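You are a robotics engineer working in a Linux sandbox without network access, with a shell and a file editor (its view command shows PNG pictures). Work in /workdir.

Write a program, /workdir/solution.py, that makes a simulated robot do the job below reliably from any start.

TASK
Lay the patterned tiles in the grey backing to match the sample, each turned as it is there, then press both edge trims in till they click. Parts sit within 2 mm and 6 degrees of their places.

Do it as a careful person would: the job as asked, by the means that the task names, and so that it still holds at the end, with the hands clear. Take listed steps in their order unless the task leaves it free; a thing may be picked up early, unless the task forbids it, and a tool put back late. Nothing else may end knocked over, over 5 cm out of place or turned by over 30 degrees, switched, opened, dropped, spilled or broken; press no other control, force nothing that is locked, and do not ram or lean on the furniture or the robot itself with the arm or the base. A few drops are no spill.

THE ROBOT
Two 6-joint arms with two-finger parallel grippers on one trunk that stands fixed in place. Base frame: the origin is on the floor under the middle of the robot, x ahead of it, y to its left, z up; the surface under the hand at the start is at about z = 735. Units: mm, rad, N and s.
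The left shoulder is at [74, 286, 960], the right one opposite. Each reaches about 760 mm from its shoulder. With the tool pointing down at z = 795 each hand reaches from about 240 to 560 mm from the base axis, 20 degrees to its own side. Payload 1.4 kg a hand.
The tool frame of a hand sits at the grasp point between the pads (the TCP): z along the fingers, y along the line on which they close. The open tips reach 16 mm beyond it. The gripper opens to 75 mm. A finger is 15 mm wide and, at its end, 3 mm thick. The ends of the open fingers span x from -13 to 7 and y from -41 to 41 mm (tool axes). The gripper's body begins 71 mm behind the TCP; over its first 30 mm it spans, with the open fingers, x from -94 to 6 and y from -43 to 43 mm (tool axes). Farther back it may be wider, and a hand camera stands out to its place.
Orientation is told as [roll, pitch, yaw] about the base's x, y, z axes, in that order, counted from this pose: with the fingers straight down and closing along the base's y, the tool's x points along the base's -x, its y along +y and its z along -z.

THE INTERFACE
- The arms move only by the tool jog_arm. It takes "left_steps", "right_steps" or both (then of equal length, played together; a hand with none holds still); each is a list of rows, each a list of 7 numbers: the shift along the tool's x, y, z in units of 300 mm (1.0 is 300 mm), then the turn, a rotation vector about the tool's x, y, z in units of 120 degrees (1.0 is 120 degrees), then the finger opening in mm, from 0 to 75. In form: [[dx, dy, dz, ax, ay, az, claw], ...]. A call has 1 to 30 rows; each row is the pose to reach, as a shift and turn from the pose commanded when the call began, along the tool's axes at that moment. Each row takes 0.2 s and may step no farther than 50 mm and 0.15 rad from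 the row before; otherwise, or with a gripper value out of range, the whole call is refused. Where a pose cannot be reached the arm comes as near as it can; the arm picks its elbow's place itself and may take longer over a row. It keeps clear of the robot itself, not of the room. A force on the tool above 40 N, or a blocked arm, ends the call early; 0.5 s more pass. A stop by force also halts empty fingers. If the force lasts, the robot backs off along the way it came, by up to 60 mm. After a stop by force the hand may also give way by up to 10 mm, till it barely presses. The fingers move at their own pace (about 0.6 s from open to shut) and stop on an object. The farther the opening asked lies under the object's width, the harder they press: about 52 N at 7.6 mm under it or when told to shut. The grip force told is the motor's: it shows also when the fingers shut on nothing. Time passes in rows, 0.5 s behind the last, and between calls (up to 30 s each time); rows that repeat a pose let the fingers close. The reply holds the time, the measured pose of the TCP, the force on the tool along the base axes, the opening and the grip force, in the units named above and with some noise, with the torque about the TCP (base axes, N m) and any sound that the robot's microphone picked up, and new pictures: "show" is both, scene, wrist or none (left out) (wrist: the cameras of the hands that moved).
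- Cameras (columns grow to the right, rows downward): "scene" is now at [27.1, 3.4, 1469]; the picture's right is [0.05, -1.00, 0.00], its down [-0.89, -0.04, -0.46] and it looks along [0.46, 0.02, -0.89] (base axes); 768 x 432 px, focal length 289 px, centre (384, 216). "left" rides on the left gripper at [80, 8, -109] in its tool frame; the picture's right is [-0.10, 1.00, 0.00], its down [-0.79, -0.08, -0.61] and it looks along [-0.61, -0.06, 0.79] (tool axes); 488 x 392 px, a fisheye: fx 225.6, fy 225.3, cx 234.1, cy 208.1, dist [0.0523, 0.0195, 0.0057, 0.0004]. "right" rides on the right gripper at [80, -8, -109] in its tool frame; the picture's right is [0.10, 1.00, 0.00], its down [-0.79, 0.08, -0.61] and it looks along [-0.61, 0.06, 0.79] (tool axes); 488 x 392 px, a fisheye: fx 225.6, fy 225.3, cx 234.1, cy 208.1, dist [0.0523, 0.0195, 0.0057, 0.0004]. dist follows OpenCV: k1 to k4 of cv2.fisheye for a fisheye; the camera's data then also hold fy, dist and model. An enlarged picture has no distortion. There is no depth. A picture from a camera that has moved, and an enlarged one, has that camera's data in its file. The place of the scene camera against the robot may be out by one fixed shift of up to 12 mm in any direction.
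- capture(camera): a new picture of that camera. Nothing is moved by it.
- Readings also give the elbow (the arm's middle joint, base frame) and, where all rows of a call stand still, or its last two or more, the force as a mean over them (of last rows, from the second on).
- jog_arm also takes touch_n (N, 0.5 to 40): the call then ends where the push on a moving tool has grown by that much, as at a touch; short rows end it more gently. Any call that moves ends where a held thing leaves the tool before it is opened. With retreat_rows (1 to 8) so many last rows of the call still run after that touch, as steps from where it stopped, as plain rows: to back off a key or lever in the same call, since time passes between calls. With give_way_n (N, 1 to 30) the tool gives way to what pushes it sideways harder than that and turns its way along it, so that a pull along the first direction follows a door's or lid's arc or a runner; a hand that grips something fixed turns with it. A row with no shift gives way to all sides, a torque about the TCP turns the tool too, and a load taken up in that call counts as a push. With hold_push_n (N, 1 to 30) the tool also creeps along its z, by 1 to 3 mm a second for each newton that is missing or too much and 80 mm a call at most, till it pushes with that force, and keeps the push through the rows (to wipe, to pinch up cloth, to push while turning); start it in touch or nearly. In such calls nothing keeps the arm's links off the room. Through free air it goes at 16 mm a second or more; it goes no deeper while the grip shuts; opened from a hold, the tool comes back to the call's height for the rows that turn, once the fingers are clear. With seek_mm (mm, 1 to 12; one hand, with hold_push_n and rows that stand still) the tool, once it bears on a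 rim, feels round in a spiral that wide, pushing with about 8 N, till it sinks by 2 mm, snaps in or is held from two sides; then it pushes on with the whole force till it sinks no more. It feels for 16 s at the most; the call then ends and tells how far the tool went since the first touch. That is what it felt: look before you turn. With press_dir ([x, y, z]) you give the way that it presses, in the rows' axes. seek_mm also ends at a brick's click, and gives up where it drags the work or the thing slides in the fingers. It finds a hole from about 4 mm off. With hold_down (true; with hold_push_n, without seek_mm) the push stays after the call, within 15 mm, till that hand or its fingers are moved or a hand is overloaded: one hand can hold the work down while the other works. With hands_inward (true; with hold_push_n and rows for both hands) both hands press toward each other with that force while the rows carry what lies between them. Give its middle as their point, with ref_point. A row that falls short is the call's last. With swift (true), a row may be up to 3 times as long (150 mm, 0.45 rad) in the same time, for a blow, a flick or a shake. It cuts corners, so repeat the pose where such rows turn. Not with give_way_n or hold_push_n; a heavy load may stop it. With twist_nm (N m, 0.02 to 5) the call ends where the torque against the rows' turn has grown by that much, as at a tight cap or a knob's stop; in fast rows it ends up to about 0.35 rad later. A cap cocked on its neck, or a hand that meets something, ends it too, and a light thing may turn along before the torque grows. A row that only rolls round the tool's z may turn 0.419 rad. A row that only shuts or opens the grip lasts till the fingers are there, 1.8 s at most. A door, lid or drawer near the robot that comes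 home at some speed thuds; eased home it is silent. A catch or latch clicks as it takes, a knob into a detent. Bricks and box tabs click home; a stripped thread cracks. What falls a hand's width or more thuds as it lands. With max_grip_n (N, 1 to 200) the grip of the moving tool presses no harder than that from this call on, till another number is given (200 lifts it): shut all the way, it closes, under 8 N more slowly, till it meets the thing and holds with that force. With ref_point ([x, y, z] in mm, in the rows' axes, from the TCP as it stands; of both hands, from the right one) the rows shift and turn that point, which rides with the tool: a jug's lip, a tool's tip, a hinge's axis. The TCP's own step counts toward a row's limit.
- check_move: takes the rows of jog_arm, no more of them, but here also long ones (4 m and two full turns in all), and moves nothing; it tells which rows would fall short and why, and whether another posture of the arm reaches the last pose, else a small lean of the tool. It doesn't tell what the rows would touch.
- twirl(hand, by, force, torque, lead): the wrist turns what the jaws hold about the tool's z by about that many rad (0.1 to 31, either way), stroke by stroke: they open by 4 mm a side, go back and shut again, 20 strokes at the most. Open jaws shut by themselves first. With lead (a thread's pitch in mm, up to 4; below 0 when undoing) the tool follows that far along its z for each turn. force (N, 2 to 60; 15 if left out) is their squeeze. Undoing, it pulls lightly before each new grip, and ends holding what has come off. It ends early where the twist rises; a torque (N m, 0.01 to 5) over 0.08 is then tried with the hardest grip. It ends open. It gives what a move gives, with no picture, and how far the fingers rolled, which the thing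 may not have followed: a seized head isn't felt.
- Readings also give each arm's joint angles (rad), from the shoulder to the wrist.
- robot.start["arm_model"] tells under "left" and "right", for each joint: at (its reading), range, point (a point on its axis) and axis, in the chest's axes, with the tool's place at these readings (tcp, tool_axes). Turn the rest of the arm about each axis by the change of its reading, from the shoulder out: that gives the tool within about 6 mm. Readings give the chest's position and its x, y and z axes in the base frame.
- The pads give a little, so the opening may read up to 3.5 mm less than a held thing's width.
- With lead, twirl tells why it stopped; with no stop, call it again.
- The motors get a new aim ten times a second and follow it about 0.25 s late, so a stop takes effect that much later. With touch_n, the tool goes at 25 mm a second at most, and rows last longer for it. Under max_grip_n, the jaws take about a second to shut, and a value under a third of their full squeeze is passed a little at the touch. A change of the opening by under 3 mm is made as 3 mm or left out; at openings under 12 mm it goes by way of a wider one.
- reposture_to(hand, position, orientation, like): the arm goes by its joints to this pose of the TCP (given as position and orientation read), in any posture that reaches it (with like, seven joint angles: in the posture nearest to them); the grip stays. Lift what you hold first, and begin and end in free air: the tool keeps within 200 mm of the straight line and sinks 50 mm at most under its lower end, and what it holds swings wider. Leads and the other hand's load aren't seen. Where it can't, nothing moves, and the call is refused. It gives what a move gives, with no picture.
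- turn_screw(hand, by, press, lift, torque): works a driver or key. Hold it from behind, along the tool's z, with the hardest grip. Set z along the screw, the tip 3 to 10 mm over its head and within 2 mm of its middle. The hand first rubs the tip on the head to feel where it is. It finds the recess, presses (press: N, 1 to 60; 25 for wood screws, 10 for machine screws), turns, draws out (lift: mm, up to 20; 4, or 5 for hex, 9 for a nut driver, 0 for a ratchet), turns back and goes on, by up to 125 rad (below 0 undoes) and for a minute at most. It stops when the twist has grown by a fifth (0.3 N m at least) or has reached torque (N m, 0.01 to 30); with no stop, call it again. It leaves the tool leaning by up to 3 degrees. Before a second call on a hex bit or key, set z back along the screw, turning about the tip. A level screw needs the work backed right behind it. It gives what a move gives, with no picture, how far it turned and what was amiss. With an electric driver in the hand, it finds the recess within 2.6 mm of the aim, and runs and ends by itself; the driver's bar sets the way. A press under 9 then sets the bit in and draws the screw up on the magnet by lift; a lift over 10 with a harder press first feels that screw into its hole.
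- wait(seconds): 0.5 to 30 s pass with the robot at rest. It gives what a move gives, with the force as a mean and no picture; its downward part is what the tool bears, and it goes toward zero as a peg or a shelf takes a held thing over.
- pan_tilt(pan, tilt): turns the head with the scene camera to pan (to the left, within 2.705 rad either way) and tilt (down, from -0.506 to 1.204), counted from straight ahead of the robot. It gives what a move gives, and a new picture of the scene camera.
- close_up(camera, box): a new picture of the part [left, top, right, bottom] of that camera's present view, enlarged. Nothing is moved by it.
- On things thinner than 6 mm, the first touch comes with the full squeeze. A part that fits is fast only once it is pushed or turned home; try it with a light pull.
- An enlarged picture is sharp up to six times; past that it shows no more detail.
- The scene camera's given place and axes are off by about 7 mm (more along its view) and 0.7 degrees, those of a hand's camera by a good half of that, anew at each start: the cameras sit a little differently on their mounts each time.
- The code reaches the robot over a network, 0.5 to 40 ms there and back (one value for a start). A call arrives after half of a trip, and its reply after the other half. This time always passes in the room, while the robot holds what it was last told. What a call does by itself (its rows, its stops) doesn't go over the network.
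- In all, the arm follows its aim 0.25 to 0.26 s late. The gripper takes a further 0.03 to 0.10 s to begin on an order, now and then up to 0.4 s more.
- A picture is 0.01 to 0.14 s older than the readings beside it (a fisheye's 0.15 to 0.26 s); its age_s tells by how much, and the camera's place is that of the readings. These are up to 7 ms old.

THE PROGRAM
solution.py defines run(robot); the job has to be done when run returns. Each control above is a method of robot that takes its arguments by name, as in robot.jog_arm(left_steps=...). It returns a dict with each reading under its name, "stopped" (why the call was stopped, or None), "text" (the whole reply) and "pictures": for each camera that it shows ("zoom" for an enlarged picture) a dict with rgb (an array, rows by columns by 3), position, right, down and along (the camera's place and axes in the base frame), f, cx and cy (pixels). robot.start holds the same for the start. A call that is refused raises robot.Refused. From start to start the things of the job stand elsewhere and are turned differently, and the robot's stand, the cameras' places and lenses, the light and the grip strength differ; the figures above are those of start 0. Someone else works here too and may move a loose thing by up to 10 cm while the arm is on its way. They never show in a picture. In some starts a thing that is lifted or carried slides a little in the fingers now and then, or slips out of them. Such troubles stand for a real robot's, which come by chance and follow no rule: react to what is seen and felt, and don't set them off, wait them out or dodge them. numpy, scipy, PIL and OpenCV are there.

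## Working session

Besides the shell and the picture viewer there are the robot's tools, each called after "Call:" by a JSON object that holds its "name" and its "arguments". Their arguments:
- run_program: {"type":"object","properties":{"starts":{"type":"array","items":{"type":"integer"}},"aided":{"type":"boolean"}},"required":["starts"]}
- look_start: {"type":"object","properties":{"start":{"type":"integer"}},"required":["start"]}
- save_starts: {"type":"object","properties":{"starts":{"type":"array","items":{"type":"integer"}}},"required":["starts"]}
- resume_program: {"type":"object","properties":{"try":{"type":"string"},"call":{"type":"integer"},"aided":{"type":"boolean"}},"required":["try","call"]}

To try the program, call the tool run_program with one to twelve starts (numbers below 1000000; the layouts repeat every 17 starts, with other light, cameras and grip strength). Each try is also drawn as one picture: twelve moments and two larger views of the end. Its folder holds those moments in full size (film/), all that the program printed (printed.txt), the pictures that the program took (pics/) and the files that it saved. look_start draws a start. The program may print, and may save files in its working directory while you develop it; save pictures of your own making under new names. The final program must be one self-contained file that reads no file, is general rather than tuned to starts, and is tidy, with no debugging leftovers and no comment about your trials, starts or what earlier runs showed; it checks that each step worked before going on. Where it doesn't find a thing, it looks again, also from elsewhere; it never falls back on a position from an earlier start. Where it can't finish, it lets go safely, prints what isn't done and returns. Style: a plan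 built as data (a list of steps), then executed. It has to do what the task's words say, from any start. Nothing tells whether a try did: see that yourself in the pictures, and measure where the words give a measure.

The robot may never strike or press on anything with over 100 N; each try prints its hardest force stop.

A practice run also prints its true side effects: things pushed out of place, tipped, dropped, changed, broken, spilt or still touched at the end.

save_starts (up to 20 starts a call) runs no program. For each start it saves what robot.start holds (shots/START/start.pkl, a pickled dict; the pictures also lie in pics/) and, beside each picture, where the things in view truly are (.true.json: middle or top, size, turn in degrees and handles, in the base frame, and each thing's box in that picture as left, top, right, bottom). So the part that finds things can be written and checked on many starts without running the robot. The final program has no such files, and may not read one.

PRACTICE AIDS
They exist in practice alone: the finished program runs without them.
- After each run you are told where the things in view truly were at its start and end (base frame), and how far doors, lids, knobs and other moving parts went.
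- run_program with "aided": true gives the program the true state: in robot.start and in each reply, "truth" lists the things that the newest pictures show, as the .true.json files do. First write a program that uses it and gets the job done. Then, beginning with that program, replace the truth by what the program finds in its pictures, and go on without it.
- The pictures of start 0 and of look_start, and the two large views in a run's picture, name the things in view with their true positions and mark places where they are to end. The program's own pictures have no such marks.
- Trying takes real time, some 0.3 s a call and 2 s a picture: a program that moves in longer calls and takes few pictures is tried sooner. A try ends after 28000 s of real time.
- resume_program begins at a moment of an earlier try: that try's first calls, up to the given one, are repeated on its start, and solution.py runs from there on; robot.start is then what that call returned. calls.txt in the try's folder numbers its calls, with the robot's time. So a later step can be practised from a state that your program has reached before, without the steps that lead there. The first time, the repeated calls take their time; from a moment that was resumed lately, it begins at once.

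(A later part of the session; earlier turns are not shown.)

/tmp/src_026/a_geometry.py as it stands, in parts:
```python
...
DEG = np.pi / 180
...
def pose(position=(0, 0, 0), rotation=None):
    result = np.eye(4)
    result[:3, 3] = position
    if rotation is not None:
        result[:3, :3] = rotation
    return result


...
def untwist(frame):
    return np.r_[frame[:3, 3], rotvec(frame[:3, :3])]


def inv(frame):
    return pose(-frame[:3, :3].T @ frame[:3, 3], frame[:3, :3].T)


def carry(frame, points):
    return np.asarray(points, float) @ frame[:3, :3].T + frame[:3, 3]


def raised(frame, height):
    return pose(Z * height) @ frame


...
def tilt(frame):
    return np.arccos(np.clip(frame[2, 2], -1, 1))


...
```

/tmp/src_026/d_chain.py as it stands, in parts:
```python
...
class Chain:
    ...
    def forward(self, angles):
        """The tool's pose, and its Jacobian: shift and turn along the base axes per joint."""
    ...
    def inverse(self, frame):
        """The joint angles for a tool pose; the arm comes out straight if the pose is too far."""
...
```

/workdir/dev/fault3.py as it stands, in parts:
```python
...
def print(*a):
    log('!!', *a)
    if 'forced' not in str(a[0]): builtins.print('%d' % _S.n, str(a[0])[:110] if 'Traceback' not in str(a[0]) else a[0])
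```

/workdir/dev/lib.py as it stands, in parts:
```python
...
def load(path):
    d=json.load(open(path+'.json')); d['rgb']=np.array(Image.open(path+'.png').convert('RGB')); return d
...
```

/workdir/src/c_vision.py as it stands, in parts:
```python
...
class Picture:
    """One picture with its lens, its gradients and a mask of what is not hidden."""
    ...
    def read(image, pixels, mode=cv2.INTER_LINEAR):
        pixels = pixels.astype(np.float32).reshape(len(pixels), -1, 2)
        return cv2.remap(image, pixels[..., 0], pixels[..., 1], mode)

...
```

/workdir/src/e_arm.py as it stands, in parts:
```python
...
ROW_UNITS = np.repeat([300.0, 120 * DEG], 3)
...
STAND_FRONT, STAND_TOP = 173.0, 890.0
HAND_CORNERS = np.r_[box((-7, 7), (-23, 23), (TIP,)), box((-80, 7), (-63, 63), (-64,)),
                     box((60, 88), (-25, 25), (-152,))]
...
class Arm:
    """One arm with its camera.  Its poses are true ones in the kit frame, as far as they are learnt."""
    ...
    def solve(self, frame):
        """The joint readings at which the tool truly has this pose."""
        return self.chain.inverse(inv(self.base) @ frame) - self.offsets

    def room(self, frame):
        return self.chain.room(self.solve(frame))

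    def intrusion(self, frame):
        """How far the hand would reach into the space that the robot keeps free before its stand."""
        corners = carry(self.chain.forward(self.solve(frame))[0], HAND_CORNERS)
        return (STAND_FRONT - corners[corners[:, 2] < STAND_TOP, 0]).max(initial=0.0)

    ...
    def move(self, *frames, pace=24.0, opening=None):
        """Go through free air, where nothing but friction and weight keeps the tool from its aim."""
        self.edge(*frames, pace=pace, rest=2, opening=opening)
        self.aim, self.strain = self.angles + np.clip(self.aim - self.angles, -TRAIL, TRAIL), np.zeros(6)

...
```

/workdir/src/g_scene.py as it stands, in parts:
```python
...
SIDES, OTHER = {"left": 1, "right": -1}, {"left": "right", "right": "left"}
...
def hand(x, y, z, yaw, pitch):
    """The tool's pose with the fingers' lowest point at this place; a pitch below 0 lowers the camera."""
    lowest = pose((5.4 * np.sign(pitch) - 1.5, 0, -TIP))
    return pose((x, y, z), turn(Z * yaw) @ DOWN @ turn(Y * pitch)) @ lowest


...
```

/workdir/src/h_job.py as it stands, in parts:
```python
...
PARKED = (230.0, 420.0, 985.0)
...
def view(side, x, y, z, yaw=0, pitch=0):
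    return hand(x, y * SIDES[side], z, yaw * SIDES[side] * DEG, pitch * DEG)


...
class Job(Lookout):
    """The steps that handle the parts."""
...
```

```bash
cd /workdir; sed -n 400,700p src/h_job.py; cat src/i_plan.py
```

```text
        self.travel(arm, raised(self.scene.kit @ frame @ grip, 20), opening=opening)
        return arm, grip

    def shove(self, topic, start, end, most_lead=14):
        """Push with the shut fingertips between two poses in the backing's frame; the arm that did it."""
        arm, grip = self.reach_for(topic, start, PUSH_GRIPS, 0)
        kit = self.find_backing(arm)
        for height in (6, 0):
            arm.move(raised(kit @ start @ grip, height), pace=5)
            arm.settle(raised(kit @ start @ grip, height), 0.5 + height / 10)
            kit = self.see_backing(arm, kit)
        arm.settle(kit @ start @ grip, 0.5)
        arm.edge(kit @ end @ grip, pace=1.5)
        arm.settle(kit @ end @ grip, most_lead / 28, most_lead)
        arm.relax()
        arm.move(raised(kit @ start @ grip, 10), pace=5)
        return arm

    def clear_doubts(self):
        """Inspect and push the doubtful tiles till each is seen to lie flat in its cell."""
        for cell in sorted(self.scene.doubtful):
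            for _ in range(4):
                if cell in self.scene.doubtful:
                    arm, _ = self.reach_for(f"look at tile {cell + 1}", self.scene.seat(cell), TOUCH_GRIPS, OPEN)
                    self.inspect(arm, cell)
        if self.scene.doubtful:
            raise Trouble("a tile does not go into its cell")

    def set_down(self, frame):
        """Let go of the load just over this pose on the board."""
        load, arm = self.load, self.load.arm
        self.travel(arm, raised(frame, 22) @ inv(load.in_hand))
        kit = self.track_backing(arm, arm.look())
        goal = raised(frame if kit is None else kit @ inv(self.scene.kit) @ frame, 2.5) @ inv(load.in_hand)
        arm.move(raised(goal, 4), pace=6)
        arm.move(goal, pace=4)
        self.let_go(arm.gap + 13)
        self.scene.loose.append(Part(load.part.kind, frame))

    def lay_tile(self, cell):
        """Fill one cell of the backing as the sample shows it."""
        for _ in range(8):
            if self.load is None:
                self.search()
                self.clear_doubts()
                if cell in self.scene.laid:
                    return
                self.take_tile(self.planner.tile_move(cell))
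            move = self.load.move
            if move.spot is None:
                self.put_tile(move.cell)
            else:
                self.set_down(move.spot)
        raise Trouble("no tile gets to the cell")

    def check_tiles(self):
        """See that every cell shows what the sample shows, and lay anew what does not."""
        scene, unseen = self.scene, set(range(len(CELLS)))
        for cell in sorted(unseen - scene.laid):
            self.lay_tile(cell)
        for side, place in itertools.product(sorted(SIDES, key=lambda side: side not in self.out), CHECK_VIEWS):
            if unseen and (arm := self.visit(side, scene.kit @ view(side, *place))):
                picture = arm.look()
                kit = self.track_backing(arm, picture)
                for cell in list(unseen) if kit is not None else ():
                    if seated(picture, scene.wanted[cell][0], inv(arm.eye) @ kit @ scene.seat(cell)):
                        unseen.remove(cell)
        scene.doubtful = unseen
        self.clear_doubts()

    def take_trim(self, move):
        """Find the trim's near end from above, look again from just over it, and grip it."""
        trim, place, (side, grip) = move
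        arm, trim.frame = self.use(side), place
        for shift in (25, 85, -55, 145):
            self.travel(arm, arm.within_reach(raised(place @ pose(Y * shift) @ grip, 45)), opening=OPEN)
            if (frame := self.see_trim(arm, trim, (14, 120))) is not None:
                arm.move(raised(frame @ grip, 16), pace=8, opening=self.scene.opening_for(trim))
                arm.settle(raised(frame @ grip, 16), 1.6)
                frame = self.see_trim(arm, trim, (4, 5))
                break
        if frame is None:
            self.miss(arm, trim, "the trim is not where it was")
        arm.move(frame @ grip, pace=8)
        arm.settle(frame @ grip, 2.2 if trim.lying else 0.7)
        for either in self.arms.values():
            either.clicks = 0
        self.close_on(arm, trim, frame, None if trim.lying else move, 0, 200)

    def make_room(self, trim):
        """Push one corner of the backing a little away from a trim that has fallen close beside it."""
        x, y, _ = np.copysign(1, carry(inv(self.scene.kit), trim.frame[:3, 3]))
        start = spun(flat(x * (BACKING_HALF[0] + 5), y * (6 - BACKING_HALF[1]), -5), 1 + x)
        self.find_backing(self.shove("push the backing", start, start @ pose(X * 25), 60))

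    def hand_over(self, face):
        """Turn the held trim by a quarter: the other hand takes it by one of its sides, unless that is the tongue."""
        load, giver, taker = self.load, self.load.arm, self.arms[OTHER[self.load.arm.side]]
        place, trim, grip = self.planner.meeting(giver.side, load.in_hand, load.part, face)
        self.travel(giver, place @ inv(load.in_hand), 55, pace=9)
        goal = inv(self.find_backing(giver)) @ load.frame @ turned_over(load.part, face) @ grip
        self.out.append(taker.side)
        try:
            self.travel(taker, self.scene.kit @ goal @ pose(-Z * 45), 60, 45)
            for short in (18, 0):
                tool = self.find_backing(taker) @ goal @ pose(-Z * short)
                taker.move(tool, pace=6)
                taker.settle(tool, 0.7 + short / 10)
            taker.grip(0)
            if (taken := Load(taker, trim, inv(grip), None)).hold in ("head", "flanks"):
                self.load = taken
        finally:
            free = taker if self.load is load else giver
            free.grip(45)
            free.move(free.within_reach(free.tool @ pose(-Z * 45)), pace=8)
            self.park(free.side)

    def level_trim(self, slot):
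        """Press the trim on the flat tiles, so that it is known again how it lies in the fingers."""
        load, arm = self.load, self.load.arm
        rest = beside(slot, load.frame)

        def tool(kit, height):
            return raised(kit @ rest, height) @ inv(load.in_hand)

        self.travel(arm, tool(self.scene.kit, 12), CLEAR + 3, pace=9)
        kit = self.find_backing(arm)
        arm.move(tool(kit, 9), pace=6)
        arm.settle(tool(kit, 9), 1.0)
        for _ in range(9):
            if arm.lead[2] > -9:
                arm.edge(tool(kit, (inv(kit @ rest) @ load.frame)[2, 3] - 4))
        kit = self.see_backing(arm, kit)
        seen = inv(kit) @ load.frame
        load.in_hand = inv(arm.tool) @ kit @ flat(*seen[:2, 3], rest[2, 3], heading(seen))
        arm.relax()

    def fetch_trim(self, slot):
        """Get a trim by its head, level in the fingers; one held otherwise is stood on the tiles and taken anew."""
        faces = itertools.cycle((1, -1))
        for _ in range(12):
            load = self.load
            if load is None:
                self.search()
                move = self.planner.trim_move(slot)
                if self.planner.hemmed_in(move):
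                    self.make_room(move.trim)
                else:
                    self.take_trim(move)
            elif load.hold is None:
                raise Trouble("the trim has slipped out")
            elif load.hold != "head":
                self.hand_over(next(faces))
            else:
                self.level_trim(slot if load.move else 0)
                if load.move and 3.5 < load.depth < (6.7 if load.part.stray else 11.5):
                    return
                self.let_go(25)
                self.scene.loose.append(Part("trim", self.scene.resting(load.frame), stray=True))
                load.arm.move(raised(load.arm.tool, 25), pace=8)
        raise Trouble("the trim cannot be got by its head")

    def see_held_trim(self):
        """Hold the trim's near end over the board, and measure how far along its length it is held."""
        load, arm = self.load, self.load.arm
        self.travel(arm, arm.within_reach(raised(load.frame @ pose(Y * 60), 14) @ inv(load.in_hand)), pace=9)
        picture, guess = arm.look(), inv(arm.mount) @ load.in_hand
        for spread in (14, 40):
            fit = fit_held_trim(picture, guess, spread)
            if shows_trim(picture, fit):
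                load.in_hand = load.in_hand @ pose(Y * (inv(guess) @ fit.frame)[1, 3])
                return

    def tongue(self, groove, lean):
        """The held trim's lower edge in a slot's frame: at its near end, under the grip and at its far end."""
        stations = (TRIM_HALF[1], inv(self.load.in_hand)[1, 3], -TRIM_HALF[1])
        edge = [(-TONGUE_HALF * lean, y, -TRIM_HEIGHT) for y in stations]
        return carry(inv(groove) @ self.load.frame, edge) * (lean, 1, 1)

    def enter_slot(self, slot):
        """Dip one corner of the tongue into the slot, slide it to the slot's end, and lower the rest."""
        load, arm, scene = self.load, self.load.arm, self.scene
        groove = mouth(slot, load.frame)
        lean = self.planner.trim_lean(arm.side, scene.kit @ groove, inv(load.in_hand))

        def tool(kit, *corner):
            return entering(kit @ groove, lean, *corner) @ inv(load.in_hand)

        self.travel(arm, raised(tool(scene.kit, *OVER_SLOT), 14), pace=9)
        kit = self.find_backing(arm)
        for _ in range(4):
            arm.move(tool(kit, *OVER_SLOT), pace=6)
            arm.settle(tool(kit, *OVER_SLOT), 1.0)
            kit = self.see_backing(arm, kit)
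            points = self.tongue(kit @ groove, lean)
            if np.all(np.abs(points[0] - OVER_SLOT) < (1.2, 1.5, 2.0)):
                break
        for _ in range(16):
            stages = [stage for stage in ENTRY if not stage.done(*points)]
            if ENTRY[-1] not in stages or norm(arm.lead) > 32 - 3 * len(stages):
                break
            arm.edge(tool(kit, *stages[0].aim(points[0])), pace=3)
            kit = self.see_backing(arm, kit)
            points = self.tongue(kit @ groove, lean)
        if not ENTRY[-1].done(*points):
            raise Trouble("the trim did not go into its slot")
        self.push(arm, arm.tool, FIRM_PUSH)
        if not arm.clicks and self.tongue(self.see_backing(arm, kit) @ groove, lean)[1, 2] > -5.3:
            raise Trouble("the trim is only part way in its slot")

    def push(self, arm, touch, limit):
        """Press down from a light touch, some newtons more at a time, till there is a click or the limit is reached."""
        clicks, depth = arm.clicks, max(10.0, -arm.lead[2] + 3)
        while arm.clicks == clicks and arm.force[2] < limit and depth < 125:
            arm.bear(raised(touch, -depth))
            if arm.tool[2, 3] < touch[2, 3] - 10:
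                raise Trouble("the fingers slid off the trim")
            depth += np.clip(4 * depth / max(arm.force[2], 1), 3, 12)
        arm.relax()

    def insert_trim(self, slot):
        """Set a trim in one of the backing's slots and press it down with the hand that holds it."""
        if not (self.load and self.clicked):
            self.fetch_trim(slot)
            self.see_held_trim()
            self.enter_slot(slot)
        arm = self.load.arm
        self.let_go(15)
        self.scene.slotted.add(slot)
        arm.move(raised(arm.tool, 25), pace=8)

    def press_trim(self, slot):
        """Press on the middle of a trim with the shut fingertips, harder than a hand that holds it can."""
        top = flat(SLOTS[slot], 0, TRIM_RESTING)
        arm, grip = self.reach_for("press the trim", top, TOUCH_GRIPS, 0, PRESSING)
        kit = self.find_backing(arm)
        arm.move(raised(kit @ top @ grip, 4), pace=5)
        arm.settle(raised(kit @ top @ grip, 3), 0.7)
        touch = self.see_backing(arm, kit) @ top @ grip
        arm.settle(raised(touch, 1), 0.7)
        self.push(arm, touch, HARDEST_PUSH)
        arm.move(raised(arm.tool, 20), pace=8)

    def click_trim(self, slot):
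        """See to it that a trim has clicked; one that will not is taken up and set in anew."""
        scene = self.scene
        if slot not in scene.slotted:
            self.insert_trim(slot)
        for _ in range(2):
            if not self.clicked:
                self.press_trim(slot)
        if not self.clicked:
            scene.slotted.remove(slot)
            scene.loose.append(Part("trim", scene.resting(scene.kit @ pose(X * SLOTS[slot])), stray=True))
            raise Trouble("the trim did not click")

    @property
    def clicked(self):
        """Whether a click has been heard since the last trim was taken."""
        return any(arm.clicks for arm in self.arms.values())

    def recover(self):
        """Ease off, see whether the load is still there, and get clear of the board."""
        for arm in (self.arms[side] for side in self.out):
            arm.relax()
            if self.load and self.load.hold is None:
                self.lost, self.load = Loss(self.load.arm.side, self.load.frame), None
            if self.load and self.load.part.kind == "trim" and arm.clicks:
                continue
            if self.load is None:
                arm.grip(min(OPEN, max(arm.opening, arm.gap + 8 * (arm.gap > arm.opening + 2))))
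            arm.move(arm.within_reach(raised(arm.tool, max(5.0, 50 + TIP - arm.tool[2, 3]))), pace=8)
        if self.load:
            self.use(self.load.arm.side)

    def put_back(self):
        """Set down what is still in a hand, about where it came from."""
        if load := self.load:
            places = [pose(X * shift) @ load.part.frame for shift in (0, 15, -15, 30, -30)]
            efforts = [self.planner.effort(load.arm.side, place @ inv(load.in_hand)) for place in places]
            self.set_down(places[np.argmin(np.isinf(efforts))])

    def withdraw(self):
        """Take the empty hands away."""
        if self.load:
            self.let_go(OPEN)
        for side in list(self.out):
            self.park(side)


# ---------------------------------------------------------------- the plan

Step = namedtuple("Step", "title action arguments tries")

PLAN = [
    Step("find the backing with the left camera", Job.locate, ("left",), 2),
    Step("read the sample", Job.read_sample, ("left",), 2),
    Step("survey the left side", Job.survey, ("left",), 3),
    Step("find the backing with the right camera", Job.locate, ("right",), 2),
    Step("survey the right side", Job.survey, ("right",), 3),
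    Step("find all parts", Job.find_parts, (), 3),
    *(Step(f"lay the tile in row {row + 1}, column {column + 1}", Job.lay_tile, (5 * row + column,), 8)
      for column in range(5) for row in range(2)),
    Step("check the tiles", Job.check_tiles, (), 6),
    Step("press the near trim into its slot", Job.insert_trim, (0,), 12),
    Step("make the near trim click", Job.click_trim, (0,), 8),
    Step("press the far trim into its slot", Job.insert_trim, (1,), 12),
    Step("make the far trim click", Job.click_trim, (1,), 8),
    Step("check the finished panel", Job.check_tiles, (), 3),
]
GIVING_UP = [Step("get clear", Job.recover, (), 2), Step("put back what is held", Job.put_back, (), 3)]
WITHDRAW = Step("take the hands away", Job.withdraw, (), 4)


def perform(job, step, refused):
    """Try a step till it works; whether it did."""
    job.planner.tried.clear()
    for attempt in range(step.tries):
        try:
            if attempt:
                job.recover()
            step.action(job, *step.arguments)
            return True
        except (Trouble, refused) as trouble:
            print(f"{step.title}: {trouble}")
    return False


def run(robot):
    job, undone = Job(robot), list(PLAN)
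    while undone and perform(job, undone[0], robot.Refused):
        undone.pop(0)
    for step in GIVING_UP if undone else ():
        perform(job, step, robot.Refused)
    if not perform(job, WITHDRAW, robot.Refused):
        undone.append(WITHDRAW)
    if undone:
        print("Not done: " + "; ".join(step.title for step in undone))
    else:
        print("The tiles are laid and both trims have clicked home.")
```

View /workdir/runs/029_start3002/film.png

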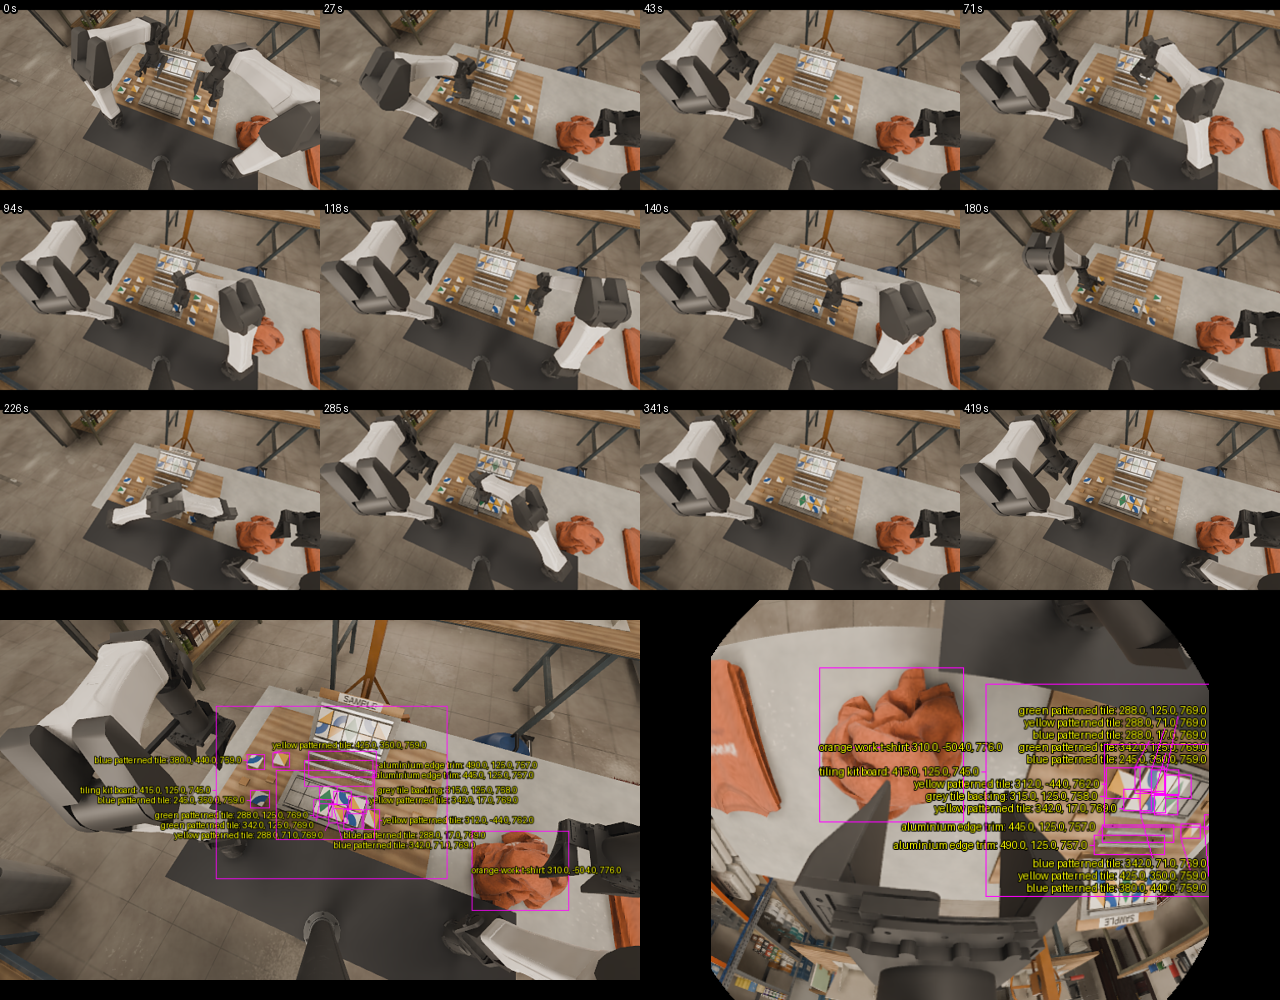

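```bash
cd /workdir; ls runs/029_start3002/pics | grep png | tail -30; sed -n 255,300p runs/029_start3002/calls.txt | tr '\n' ';'; cat dev/show.py; cat dev/mkresume.py; cat dev/trace.py; cat dev/build.sh
```

```text
269_zoom.png
272_zoom.png
277_zoom.png
278_left.png
284_zoom.png
285_left.png
288_zoom.png
289_left.png
291_zoom.png
292_left.png
296_left.png
297_zoom.png
302_zoom.png
304_zoom.png
308_zoom.png
313_zoom.png
314_right.png
322_zoom.png
323_right.png
328_zoom.png
329_right.png
335_zoom.png
336_right.png
341_zoom.png
342_right.png
347_zoom.png
348_right.png
353_zoom.png
354_right.png
360_right.png
255 328.6 s close_up;256 328.7 s capture;257 330.1 s jog_arm;258 331.8 s jog_arm;259 333.1 s jog_arm;260 333.1 s capture;261 333.2 s close_up;262 335.6 s jog_arm;263 340.5 s jog_arm;264 346.4 s jog_arm;265 346.5 s close_up;266 348.4 s jog_arm;267 348.4 s close_up;268 349.8 s jog_arm;269 350.7 s jog_arm;270 351.6 s jog_arm;271 351.6 s close_up;272 353.5 s jog_arm;273 355.9 s jog_arm;274 361.0 s jog_arm;275 361.0 s close_up;276 361.1 s capture;277 362.2 s jog_arm;278 363.1 s jog_arm;279 365.1 s jog_arm;280 366.4 s jog_arm;281 367.3 s jog_arm;282 368.8 s jog_arm;283 370.1 s jog_arm;284 370.1 s close_up;285 370.2 s capture;286 371.4 s jog_arm;287 372.3 s jog_arm;288 374.2 s jog_arm;289 375.5 s jog_arm;290 375.5 s close_up;291 375.6 s capture;292 376.8 s jog_arm;293 377.7 s jog_arm;294 379.8 s jog_arm;295 381.1 s jog_arm;296 381.1 s close_up;297 381.1 s capture;298 382.3 s jog_arm;299 383.2 s jog_arm;300 385.2 s jog_arm;exec(open('dev/lib.py').read())
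run=sys.argv[1]; ims=[]
for n in sys.argv[3:]:
    p,tool,mount,sc,ld=look(run,int(n)); im=np.clip(p.rgb,0,255).astype(np.uint8); s=520/im.shape[1]; im=cv2.resize(im,None,fx=s,fy=s,interpolation=cv2.INTER_AREA if s<1 else cv2.INTER_CUBIC); cv2.putText(im,n,(5,20),0,.7,(255,0,0),2); ims.append(im)
grid(ims,int(sys.argv[2]))
import pickle,sys,base64,zlib,numpy as np
run,title=sys.argv[1],sys.argv[2]
st=pickle.load(open(f'/workdir/runs/{run}/trace.pkl','rb'))[1]
key=[k for k in st if title in k][0]; n,blob=st[key]
s=pickle.load(open(f'/workdir/shots/{run.split("start")[1]}/start.pkl','rb')); s={k:v for k,v in s.items() if k not in('pictures','truth','text')}
data=base64.b64encode(zlib.compress(pickle.dumps((s,blob)))).decode()
open('/tmp/resume.py','w').write(f'''
import base64, zlib
_start, _blob = pickle.loads(zlib.decompress(base64.b64decode("{data}")))
def _ri(j, r):
    r.start = {{**_start, 'pictures': {{s: next(iter(r.capture(camera=s)['pictures'].values())) for s in SIDES}}}}
    _i(j, r); d = pickle.loads(_blob)
    for k, a in j.arms.items(): vars(a).update(d['arms'][k])
    j.out = d['out']; vars(j.scene).update(d['scene']); j.scene.loose = [Part(*x) for x in d['scene']['loose']]
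    _S.skip = 2
Job.__init__ = _ri
PLAN = PLAN[[s.title for s in PLAN].index("{key}"):]
''')
print(run,key,n)


import pickle, copy, builtins, traceback, time as _time
np.set_printoptions(precision=1, suppress=True, linewidth=200)
U = np.repeat([1, DEG], 3)
def _things(rep):
    t = rep.get('truth') or []
    return [x for x in (t.get('things', []) if isinstance(t, dict) else t) if 'shirt' not in x['name']]
class _S: seen = []; n = 0; t = 0.0; lines = []; looks = []; states = {}; job = None; fmax = 0; jogs = []
def log(*a): _S.lines.append('%4d %5.0f ' % (_S.n, _S.t) + ' '.join(str(x) for x in a))
def print(*a): log('!!', *a); builtins.print('%d %.0f' % (_S.n, _S.t), *a)
class _Robot:
    def __init__(s, r): _S.seen = [(t['name'], np.array(t['centre'])) for t in _things(r.start)]; s.r = r; s.start = r.start; s.Refused = r.Refused
    def __getattr__(s, k):
        def f(**kw):
            rep = getattr(s.r, k)(**kw); _S.n += 1; _S.t = rep.get('time_s', _S.t)
            if k == 'jog_arm':
                side = 'left' if 'left_steps' in kw else 'right'
                extra = [l for l in rep['text'].split('\n') if l and not l.startswith(('left_', 'right_', 'time', 'chest', 'head', 'truth', 'left joints', 'right joints'))]
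                F = np.array(rep[side + '_contact_force'])
                _S.jogs.append((_S.n, side, len(kw[side + '_steps']), rep[side + '_position'], F, rep[side + '_finger_gap']))
                if extra or norm(F) > 7: log('   jog', side, 'F', F, 'gap', rep[side + '_finger_gap'], extra)
            for t in _things(rep):
                c = np.array(t['centre']); key = t['name']
                if not any(n == key and norm(c - o) < 2.5 for n, o in _S.seen):
                    _S.seen.append((key, c)); l = _S.job and _S.job.load
                    if not (l and l.part.kind in key and c[2] > 771): log('      TRUTH', key, c, t.get('yaw'), t.get('tilt'))
            return rep
        return f
def _wrap(cls, name, after=None, before=None):
    old = getattr(cls, name)
    def new(self, *a, **k):
        if before: before(self, *a, **k)
        r = old(self, *a, **k)
        if after: after(self, r, *a, **k)
        return r
    setattr(cls, name, new)
def _u(T): return untwist(T) / U
def _look(a, p, zoom=None):
    j = _S.job; l = j.load
    _S.looks.append((_S.n, a.side, a.tool, a.mount, a.gap, copy.deepcopy(j.scene), l and (l.part.kind, l.in_hand)))
_wrap(Arm, 'look', _look)
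_wrap(Arm, 'find_fingers', lambda a, r: log('fingers', a.side, r, a.mount[:3, 3]))
_fb = fit_backing
def fit_backing(*a, **k): _S.fb = _fb(*a, **k); return _S.fb
_fh = fit_held_tile
def fit_held_tile(p, k, f, c):
    r = _fh(p, k, f, c); log('    heldtile %.2f' % r.support, _u(inv(f) @ r.frame)); return r
_S.rf = (None, 0, 0)
_S.fr = Fit(None, 0, 0, None); _fr = fit_trim
def fit_trim(*a, **k): _S.fr = _fr(*a, **k); return _S.fr
_fht = fit_held_trim
def fit_held_trim(*a, **k): _S.fr = _fht(*a, **k); return _S.fr
_wrap(Job, 'make_room', lambda j, r, t: log('  made room', _u(j.scene.kit)))
_rf = read_face
def read_face(*a, **k): _S.rf = _rf(*a, **k); return _S.rf
_so = stands_out
def stands_out(*a, **k): _S.so = _so(*a, **k); return _S.so
_cm = corner_misses
def corner_misses(f, g):
    r = _cm(f, g); log('      miss', _u(inv(g) @ f), 'xy %.2f' % np.abs(r[:, :2]).max()); return r
_wrap(Job, 'glimpse_backing', lambda j, r, a, p, g: log('    kit %.2f n%d' % (_S.fb.support, _S.fb.count), _u(inv(g) @ a.eye @ _S.fb.frame), 'NO' * (r is None)))
_rt = refit_tile
def refit_tile(p, k, f, l, s): _S.ft = _rt(p, k, f, l, s); _S.refits.append((_S.n, k, f, s, _S.ft.frame, _S.ft.support)); return _S.ft
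_S.refits = []
_wrap(Job, 'see_tile', lambda j, r, a, k, g, s: log('    tile %.2f %s%d %.2f' % (_S.ft.support, str(_S.rf[0])[0], _S.rf[1], _S.rf[2]), _u(inv(g) @ a.eye @ _S.ft.frame), 'NO' * (r is None), 'F', a.force))
_wrap(Job, 'scan', lambda j, r, a: log('  scan', a.side, a.tool[:3, 3].round(), 'missing', dict(j.scene.missing()), 'loose', len(j.scene.loose)))
_wrap(Job, 'find_parts', lambda j, r: log('parts', [(p.kind[0], p.frame[:3, 3].round().astype(int).tolist(), round(heading(p.frame) / DEG)) for p in j.scene.loose]))
_wrap(Job, 'read_sample', lambda j, r, s: log('sample', ' '.join(k[0] + str(q) for k, q in j.scene.wanted), _u(j.scene.sample)))
_wrap(Job, 'take_tile', None, lambda j, m: log(' take', m.tile.kind, m.tile.frame[:3, 3].round(), m.grip.side, 'pitch %.0f' % ((np.pi - tilt(m.grip.frame)) / DEG), 'cell', m.cell, m.spot is not None and m.spot[:2, 3]))
_wrap(Job, 'take_trim', None, lambda j, m: log(' take trim', 'stray' * m.trim.stray, 'lying' * m.trim.lying, m.trim.frame[:3, 3].round(), m.grip.side, 'head %.0f' % (heading(m.place) / DEG), 'lean', (m.place @ m.grip.frame)[:2, 2] / -DEG, 'off %.0f' % carry(m.grip.frame, Z * TIP)[1]))
_wrap(Job, 'see_trim', lambda j, r, a, t, s: log('    trim %.2f' % _S.fr.support, 'NO' if r is None else _u(inv(_S.tg) @ t.frame)), lambda j, a, t, s: setattr(_S, 'tg', t.frame))
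_wrap(Job, 'close_on', lambda j, r, a, *k: log('  held gap', a.gap, 'F', a.force), lambda j, a, p, *k: log('  close'))
_wrap(Job, 'see_held_trim', lambda j, r, *a: log('  held trim %.2f' % _S.fr.support, _tr(j.load.in_hand)))
def _tr(h): return np.r_[carry(inv(h), Z * TIP), np.arcsin(h[2, 1]) / DEG, np.arcsin(h[1, 2]) / DEG]
_wrap(Job, 'tongue', lambda j, r, g, l: log('      tongue', l * away(g), r[0], 'held %.1f' % r[1, 2], 'far', r[2, [0, 2]], 'F', j.load.arm.force, 'L', j.load.arm.lead))
_wrap(Job, 'spot_trim', lambda j, r, p, k, t, s: log('    spot', _u(t.frame)[[0, 1, 2, 5]], None if r is None else _u(r)[[0, 1, 2, 5]]))
_wrap(Job, 'hand_over', lambda j, r, f: log('  handed', j.load.arm.side, j.load.hold, j.load.arm.gap), lambda j, f: log('  hand over', f, j.load.hold))
_wrap(Planner, 'meeting', lambda p, r, *a: log('  meeting', _u(r[0]), _tr(inv(r[2]))))
_wrap(Arm, 'grip', lambda a, r, o, *k: len(_S.job.out) > 1 and log('    grip', a.side, o, a.gap, 'F', a.force))
_wrap(Job, 'level_trim', lambda j, r, s: log('  levelled', _tr(j.load.in_hand), 'depth %.1f' % j.load.depth))
_wrap(Job, 'push', lambda j, r, a, *k: log('  pushed; clicks', a.clicks))
_wrap(Job, 'shove', lambda j, r, *a: log('  NUDGED'))
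_wrap(Job, 'reach_for', lambda j, r, t, f, *a: log('  reach', t, r[0].side, _u(f)[[0, 1, 2, 5]], 'lean %.0f' % ((np.pi - tilt(r[1])) / DEG)))
_wrap(Job, 'let_go', lambda j, r, *a: log('  let go'))
_wrap(Job, 'recover', None, lambda j: log(' recover'))
_init = Job.__init__
def _i(j, r): _init(j, r); _S.job = j
Job.__init__ = _i
_perform = perform
def _state(job):
    robots = [a.robot for a in job.arms.values()]
    for a in job.arms.values(): a.robot = None
    lens = [a.lens for a in job.arms.values()]
    for a in job.arms.values(): a.lens = None
    try:
        d = dict(arms={k: {n: v for n, v in vars(a).items() if n not in ('chain', 'robot', 'lens')} for k, a in job.arms.items()}, out=list(job.out),
                 scene={**vars(job.scene), 'loose': [(p.kind, p.frame, p.stray, p.lying) for p in job.scene.loose]})
        return pickle.dumps(d)
    finally:
        for a, r, l in zip(job.arms.values(), robots, lens): a.robot, a.lens = r, l
def perform(job, step, refused):
    log('STEP', step.title); _S.states[step.title] = (_S.n, _state(job)); return _perform(job, step, refused)
_run = run
def run(robot):
    try: _run(_Robot(robot))
    except Exception: print(traceback.format_exc())
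    finally:
        open('log.txt', 'w').write('\n'.join(_S.lines) + '\n')
        looks = [(*l[:5], {**vars(l[5]), 'loose': [(p.kind, p.frame, p.stray, p.lying) for p in l[5].loose]}, l[6]) for l in _S.looks]
        pickle.dump((looks, _S.states, _S.jogs, _S.refits), open('trace.pkl', 'wb'))
#!/bin/bash
cd /workdir; cat src/*.py "$@" > solution.py; python3 -m py_compile solution.py && wc -l solution.py
```

```bash
cd /workdir; python3 - <<'E'
from PIL import Image
import glob
d='runs/029_start3002/pics/'
fs=['302_zoom','304_zoom','308_zoom','313_zoom','314_right','322_zoom','323_right','353_zoom','354_right']
W=420
im=Image.new('RGB',(W*3,W*3))
for i,f in enumerate(fs):
    a=Image.open(d+f+'.png').convert('RGB'); a.thumbnail((W,W)) if a.width>W else None
    im.paste(a,((i%3)*W,(i//3)*W))
im.save('/tmp/m.png')
E
cat runs/029_start3002/pics/354_right.json | head -c 800; cat dev/lib.py | head -40; cat src/d_chain.py
```

```text
{"position": [313.6, 192.3, 957.5], "right": [0.0969, -0.9949, 0.0278], "down": [-0.9636, -0.0868, 0.2531], "along": [-0.2495, -0.0513, -0.967], "f": 225.6, "cx": 234.1, "cy": 208.1, "fy": 225.3, "dist": [0.0523, 0.0195, 0.0057, 0.0004], "model": "fisheye", "age_s": 0.23}import glob as _g, pickle, json, time, sys
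from PIL import Image
for _f in sorted(_g.glob('/workdir/src/*.py')): exec(compile(open(_f).read(),_f,'exec'))
np.set_printoptions(precision=2,suppress=True,linewidth=200)
def load(path):
    d=json.load(open(path+'.json')); d['rgb']=np.array(Image.open(path+'.png').convert('RGB')); return d
def truth(s):
    T={}
    for c in ['scene','left','right']:
        for t in json.load(open(f'/workdir/shots/{s}/pics/000_{c}.true.json'))['things']: T[(t['name'],tuple(t['centre']))]=t
    return list(T.values())
def draw(pic,items,scale=2,mask=None):
    im=np.clip(pic.rgb,0,255).astype(np.uint8).copy()
    if mask is not None: im[mask==0]=im[mask==0]//2+np.array([0,0,90],np.uint8)
    im=cv2.resize(im,None,fx=scale,fy=scale,interpolation=cv2.INTER_CUBIC)
    for T,P,c in items:
        for u in pic.project(carry(T,P)): cv2.circle(im,tuple(np.round(((u+.5)*scale-.5)*8).astype(int).tolist()),8,c,-1,cv2.LINE_AA,3)
    return im
def grid(ims,cols,out='/tmp/m.png'):
    h=max(i.shape[0] for i in ims); w=max(i.shape[1] for i in ims); W=np.zeros((h*((len(ims)+cols-1)//cols),w*cols,3),np.uint8)
    for k,i in enumerate(ims): W[k//cols*h:k//cols*h+i.shape[0],k%cols*w:k%cols*w+i.shape[1]]=i
    Image.fromarray(W).save(out)
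def plot(series,w=300,h=240,title=''):
    im=np.full((h,w,3),255,np.uint8); xs=np.concatenate([np.array(x,float) for x,y in series]); ys=np.concatenate([np.array(y,float) for x,y in series])
    fx=lambda x:10+(w-20)*(np.array(x)-xs.min())/(np.ptp(xs)+1e-9); fy=lambda y:h-10-(h-30)*(np.array(y)-ys.min())/(np.ptp(ys)+1e-9)
    for k,(x,y) in enumerate(series):
        c=[(200,0,0),(0,0,200),(0,150,0),(150,100,0)][k%4]; P=np.c_[fx(x),fy(y)].astype(np.int32); cv2.polylines(im,[P],False,c,1,cv2.LINE_AA)
        for p in P: cv2.circle(im,tuple(p.tolist()),2,c,-1)
    cv2.putText(im,'%s x%.0f..%.0f y%.1f..%.1f'%(title,xs.min(),xs.max(),ys.min(),ys.max()),(4,14),0,.42,(0,0,0),1,cv2.LINE_AA); return im
_LK={}
def look(run,n):
    """picture, tool, mount, scene, load of a traced look"""
    if run not in _LK:
        L=pickle.load(open(f'/workdir/runs/{run}/trace.pkl','rb'))[0]
        F=sorted((f for f in _g.glob(f'/workdir/runs/{run}/pics/*.png') if '/000_' not in f),key=lambda f:int(f.split('/')[-1].split('_')[0]))
        _LK[run]={l[0]:(*l,f) for l,f in zip(L,F[-len(L):])}
    _,side,tool,mount,gap,sd,ld=_LK[run][n][:7]
    p=Picture(load(_LK[run][n][-1][:-4])); p.whole=p.free; p.free=p.masked(inv(mount),hand_bodies(gap))
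    sc=Scene(); vars(sc).update(sd); sc.loose=[Part(*x) for x in sd['loose']]
    return p,tool,mount,sc,ld

# ---------------------------------------------------------------- kinematics

MOVING_JOINTS = [0, 1, 3, 4, 5, 6]
LEAST_BEND = 0.42


def angle_about(axis, a, b):
    return np.arctan2(axis @ np.cross(a, b), a @ b - (a @ axis) * (b @ axis))


class Chain:
    """One arm's joints: a swivel, three parallel hinges, and two wrist axes that meet."""

    def __init__(self, start, side):
        model = start["arm_model"][side]
        chest = pose(start["chest position"], np.array(start["chest axes"]).T)
        self.home = np.array(model["at"])[MOVING_JOINTS]
        self.limits = np.array(model["range"])[MOVING_JOINTS]
        self.points = carry(chest, np.array(model["point"])[MOVING_JOINTS])
        axes = np.array(model["axis"])[MOVING_JOINTS] @ chest[:3, :3].T
        self.axes = axes / norm(axes)[:, None]
        self.tool = chest @ pose(model["tcp"], Rotation.from_matrix(np.array(model["tool_axes"]).T).as_matrix())
        self.wrist = self.points[4] + self.axes[4] * ((self.points[5] - self.points[4]) @ self.axes[4])
        self.wrist_in_tool = carry(inv(self.tool), self.wrist)
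        self.upper, self.fore = np.diff(self.points[1:4], axis=0)
        self.bend = angle_about(self.axes[2], self.upper, self.fore)

    def forward(self, angles):
        """The tool's pose, and its Jacobian: shift and turn along the base axes per joint."""
        frame, points, axes = np.eye(4), [], []
        for point, axis, change in zip(self.points, self.axes, angles - self.home):
            points.append(carry(frame, point))
            axes.append(frame[:3, :3] @ axis)
            rotation = turn(axis * change)
            frame = frame @ pose(point - rotation @ point, rotation)
        frame = frame @ self.tool
        return frame, np.r_[np.cross(axes, frame[:3, 3] - points).T, np.transpose(axes)]

    def inverse(self, frame):
        """The joint angles for a tool pose; the arm comes out straight if the pose is too far."""
        swivel_axis, hinge, _, _, yaw_axis, roll_axis = self.axes
        foot, shoulder, _, knuckle = self.points[:4]
        wrist = carry(frame, self.wrist_in_tool) - foot
        swivel = angle_about(swivel_axis, self.wrist - foot, wrist)
        back = turn(-swivel * swivel_axis)
        spin = back @ frame[:3, :3] @ self.tool[:3, :3].T
        pointing = spin @ roll_axis
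        sense = np.sign(hinge @ np.cross(yaw_axis, roll_axis))
        yaw = sense * (np.arcsin(np.clip(hinge @ pointing, -1, 1)) - np.arcsin(hinge @ roll_axis))
        yawed = turn(yaw * yaw_axis)
        pitch = angle_about(hinge, yawed @ roll_axis, pointing)
        pitched = turn(pitch * hinge)
        roll = angle_about(roll_axis, yaw_axis, (pitched @ yawed).T @ spin @ yaw_axis)
        reach = foot + back @ wrist - pitched @ (self.wrist - knuckle) - shoulder
        a, b = norm(self.upper), norm(self.fore)
        elbow = np.arccos(np.clip((reach @ reach - a * a - b * b) / (2 * a * b), -1, 1)) - self.bend
        lift = angle_about(hinge, self.upper + turn(elbow * hinge) @ self.fore, reach)
        angles = self.home + (swivel, lift, elbow, pitch - lift - elbow, yaw, roll)
        middle = self.limits.mean(axis=1)
        return middle + wrap(angles - middle)

    def room(self, angles):
        """How far (rad) the joints keep from their limits and from a straight elbow."""
        bend = self.bend + angles[2] - self.home[2]
        return min((angles - self.limits[:, 0]).min(), (self.limits[:, 1] - angles).min(), (bend - LEAST_BEND) / 2)
```

View /tmp/m.png

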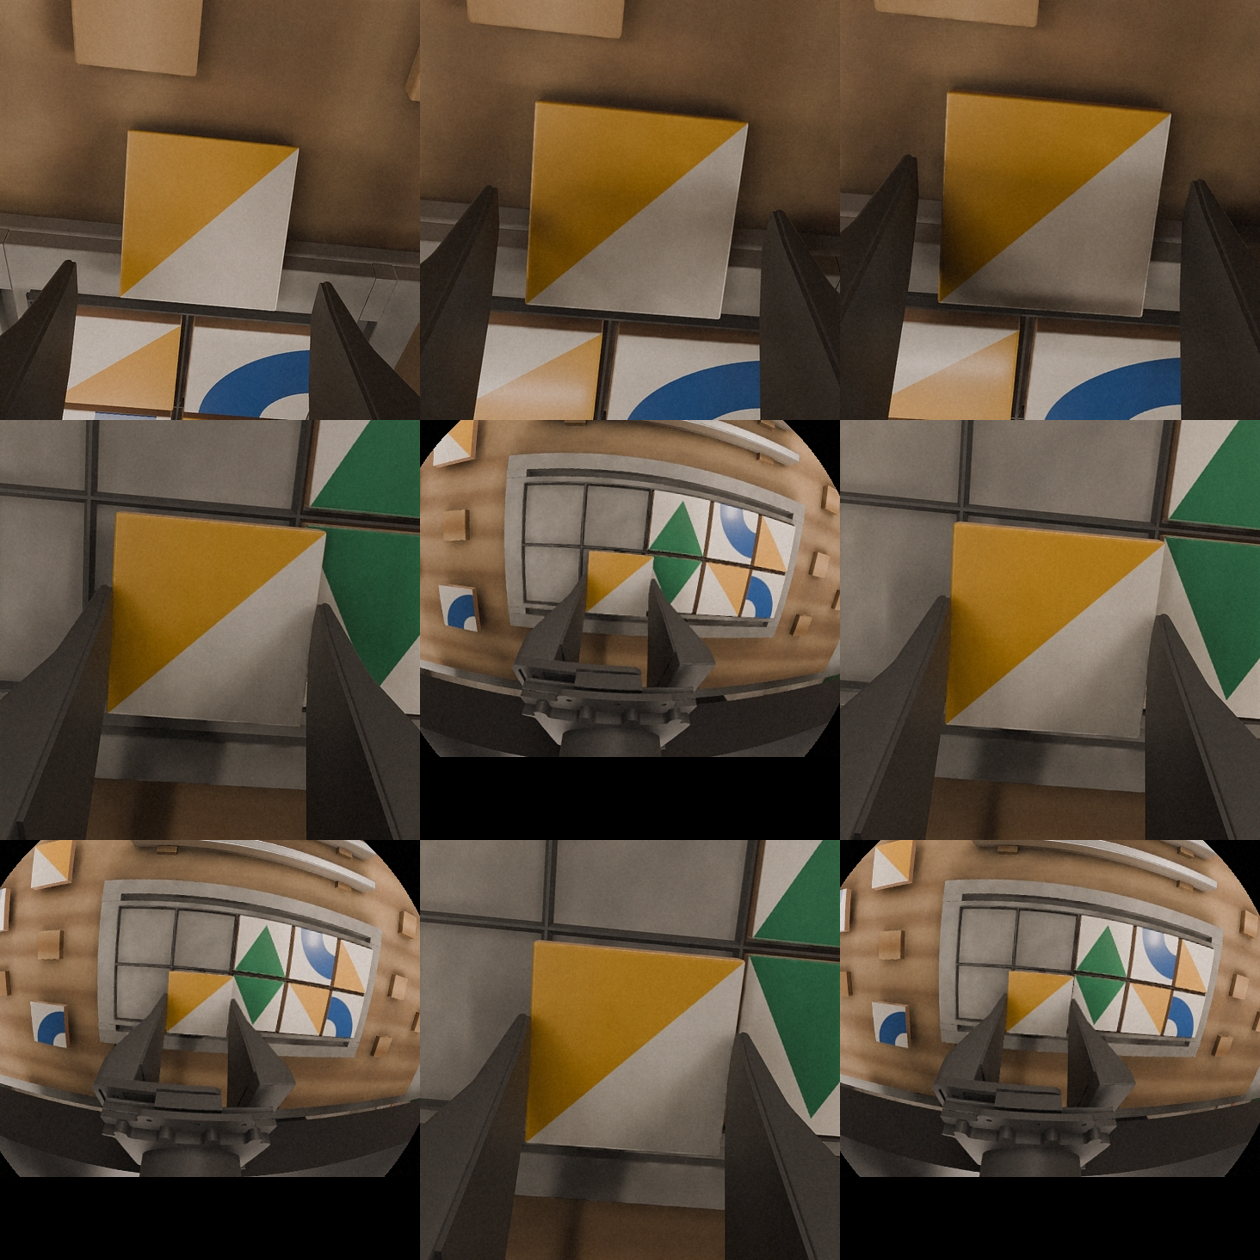

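```bash
cd /workdir; cat > /tmp/t12.py <<'E'
exec(open('dev/lib.py').read())
d='runs/029_start3002/pics/'
s=pickle.load(open(_g.glob('shots/*/start.pkl')[0],'rb'))
class R: start=s
a=Arm(R,'right')
for f in ['308_zoom','314_right','323_right','354_right','360_right']:
    p=Picture(load(d+f))
    if 'zoom' in f: continue
    tool=p.told@inv(a.mount)
    print(f,tool[:3,3],'lean',(np.pi-tilt(tool))/DEG, 'z axis',tool[:3,2])
    for dz in (0,-8,-16):
        c=carry(raised(tool,dz),HAND_CORNERS); k=np.argmin(c[:,0]); print('   ',dz,c[k],c[c[:,2]<STAND_TOP][:,0].min())
    print('  angles',a.chain.inverse(tool))
print(HAND_CORNERS)
E
python3 /tmp/t12.py; grep -rh "out of reach" runs/0[12]*/log.txt | cut -c1-330 | tail -12; ls shots
```

```text
314_right [283.66 178.28 815.19] lean 21.30285675176572 z axis [ 0.36 -0.01 -0.93]
    0 [185.53 241.05 845.12] 185.5324917874743
    -8 [185.53 241.05 837.12] 185.5324917874743
    -16 [185.53 241.05 829.12] 185.5324917874743
  angles [ 1.32  1.02  1.07  0.96  1.93 -1.84]
323_right [282.19 182.88 822.31] lean 23.417720574040004 z axis [ 0.4   0.   -0.92]
    0 [182.61 244.74 849.2 ] 182.61494467325693
    -8 [182.61 244.74 841.2 ] 182.61494467325693
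    -16 [182.61 244.74 833.2 ] 182.61494467325693
  angles [ 1.34  1.02  1.06  0.95  1.97 -1.84]
354_right [283.19 185.08 825.27] lean 23.140903200894208 z axis [ 0.39  0.01 -0.92]
    0 [183.93 246.91 853.38] 183.93208714504527
    -8 [183.93 246.91 845.38] 183.93208714504527
    -16 [183.93 246.91 837.38] 183.93208714504527
  angles [ 1.33  1.02  1.05  0.96  1.96 -1.84]
360_right [311.36 -43.3  809.3 ] lean 6.844772612742074 z axis [ 0.03  0.12 -0.99]
    0 [246.07  28.38 880.47] 246.07483841129186
    -8 [246.07  28.38 872.47] 246.07483841129186
    -16 [246.07  28.38 864.47] 246.07483841129186
  angles [ 0.85  0.53  1.85  0.66  1.51 -0.72]
[[  -7.   -23.    16. ]
 [  -7.     0.    16. ]
 [  -7.    23.    16. ]
 [   0.   -23.    16. ]
 [   0.     0.    16. ]
 [   0.    23.    16. ]
 [   7.   -23.    16. ]
 [   7.     0.    16. ]
 [   7.    23.    16. ]
 [ -80.   -63.   -64. ]
 [ -80.     0.   -64. ]
 [ -80.    63.   -64. ]
 [ -36.5  -63.   -64. ]
 [ -36.5    0.   -64. ]
 [ -36.5   63.   -64. ]
 [   7.   -63.   -64. ]
 [   7.     0.   -64. ]
 [   7.    63.   -64. ]
 [  60.   -25.  -152. ]
 [  60.     0.  -152. ]
 [  60.    25.  -152. ]
 [  74.   -25.  -152. ]
 [  74.     0.  -152. ]
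 [  74.    25.  -152. ]
 [  88.   -25.  -152. ]
 [  88.     0.  -152. ]
 [  88.    25.  -152. ]]
 628   780    jog left F [0.3 0.4 0.3] gap 27.1 ["left hand out of reach, approached as far as the arm can: row 5 (row 5: the arm would meet the robot's body; short by 8.0 mm and 0.0 rad)"]
 628   780 !! press the near trim into its slot: the left arm stopped: out of reach
 525   686    jog right F [-1.1 -1.7  1. ] gap 27.5 ["right hand out of reach, approached as far as the arm can: row 4 (row 4: the arm would meet the robot's body; short by 3.0 mm and 0.0 rad)"]
 531   693    jog right F [-0.7 -1.   0.8] gap 27.1 ["right hand out of reach, approached as far as the arm can: row 4 (row 4: the arm would meet the robot's body; short by 7.0 mm and 0.0 rad)"]
 537   700    jog right F [ 0.6 -0.8  1.5] gap 27.1 ["right hand out of reach, approached as far as the arm can: row 4 (row 4: the arm would meet the robot's body; short by 5.0 mm and 0.0 rad)"]
 543   708    jog right F [-0.6 -0.7  0. ] gap 27.1 ["right hand out of reach, approached as far as the arm can: row 5 (row 5: the arm would meet the robot's body; short by 5.0 mm and 0.0 rad)"]
 549   715    jog right F [ 0.  -0.3  0.4] gap 27.3 ["right hand out of reach, approached as far as the arm can: row 4 (row 4: the arm would meet the robot's body; short by 7.0 mm and 0.0 rad)"]
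 575   755    jog right F [ 0.9 -1.4  0.8] gap 26.8 ["right hand out of reach, approached as far as the arm can: row 4 (row 4: the arm would meet the robot's body; short by 9.0 mm and 0.0 rad)"]
 634   827    jog right F [ 0.2 -0.6  0.7] gap 26.6 ["right hand out of reach, approached as far as the arm can: row 3 (row 3: the arm would meet the robot's body; short by 9.0 mm and 0.0 rad)"]
 640   834    jog right F [-0.6 -1.2  0.3] gap 26.4 ["right hand out of reach, approached as far as the arm can: row 4 (row 4: the arm would meet the robot's body; short by 4.0 mm and 0.0 rad)"]
 646   841    jog right F [-0.4 -0.1  0.3] gap 26.8 ["right hand out of reach, approached as far as the arm can: row 4 (row 4: the arm would meet the robot's body; short by 3.0 mm and 0.0 rad)"]
 652   848    jog right F [-1.3 -0.9 -0.2] gap 27.1 ["right hand out of reach, approached as far as the arm can: row 4 (row 4: the arm would meet the robot's body; short by 11.0 mm and 0.0 rad)"]
0
1
10
11
12
13
14
15
16
2
3
4
5
55
59
6
61
62
7
8
9
```

```bash
cd /workdir; cat > dev/map2.py <<'E'


import pickle, re
def run(robot):
    job = Job(robot)
    for side in SIDES:
        arm = job.arms[side]
        arm.move(view(side, *PARKED))
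    rng, out = np.random.default_rng(1), []
    for side in SIDES:
        arm, s = job.arms[side], SIDES[side]
        arm.move(view(side, 380, -60, 880, -45))
        here = arm.chain.forward(arm.aim)[0]
        for n in range(900):
            while True:
                f = pose((rng.uniform(220, 420), -s * rng.uniform(-60, 400), rng.uniform(680, 880))) @ hand(0, 0, 0, rng.uniform(-np.pi, np.pi), rng.uniform(-40, 20) * DEG)
                q = arm.solve(f)
                if arm.chain.room(q) > 0.04 and abs(q[0]) > 0.95 and arm.intrusion(f) < 6: break
            frames = [arm.chain.forward(arm.aim + (q - arm.aim) * k / 4)[0] for k in range(1, 5)]
            rows = [np.round(untwist(inv(here) @ g) / ROW_UNITS, 6).tolist() + [63.0] for g in frames]
            try: text = robot.check_move(**{side + "_steps": rows})["text"]
            except robot.Refused as e: text = "REFUSED " + str(e)
            out.append((side, f, q, text))
            if n < 3: print(text[:400])
        arm.move(view(side, *PARKED))
    pickle.dump((out, {k: v for k, v in robot.start.items() if k not in ("pictures", "truth")}), open("map.pkl", "wb"))
E
dev/build.sh dev/map2.py
```

```text
2083 solution.py
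```

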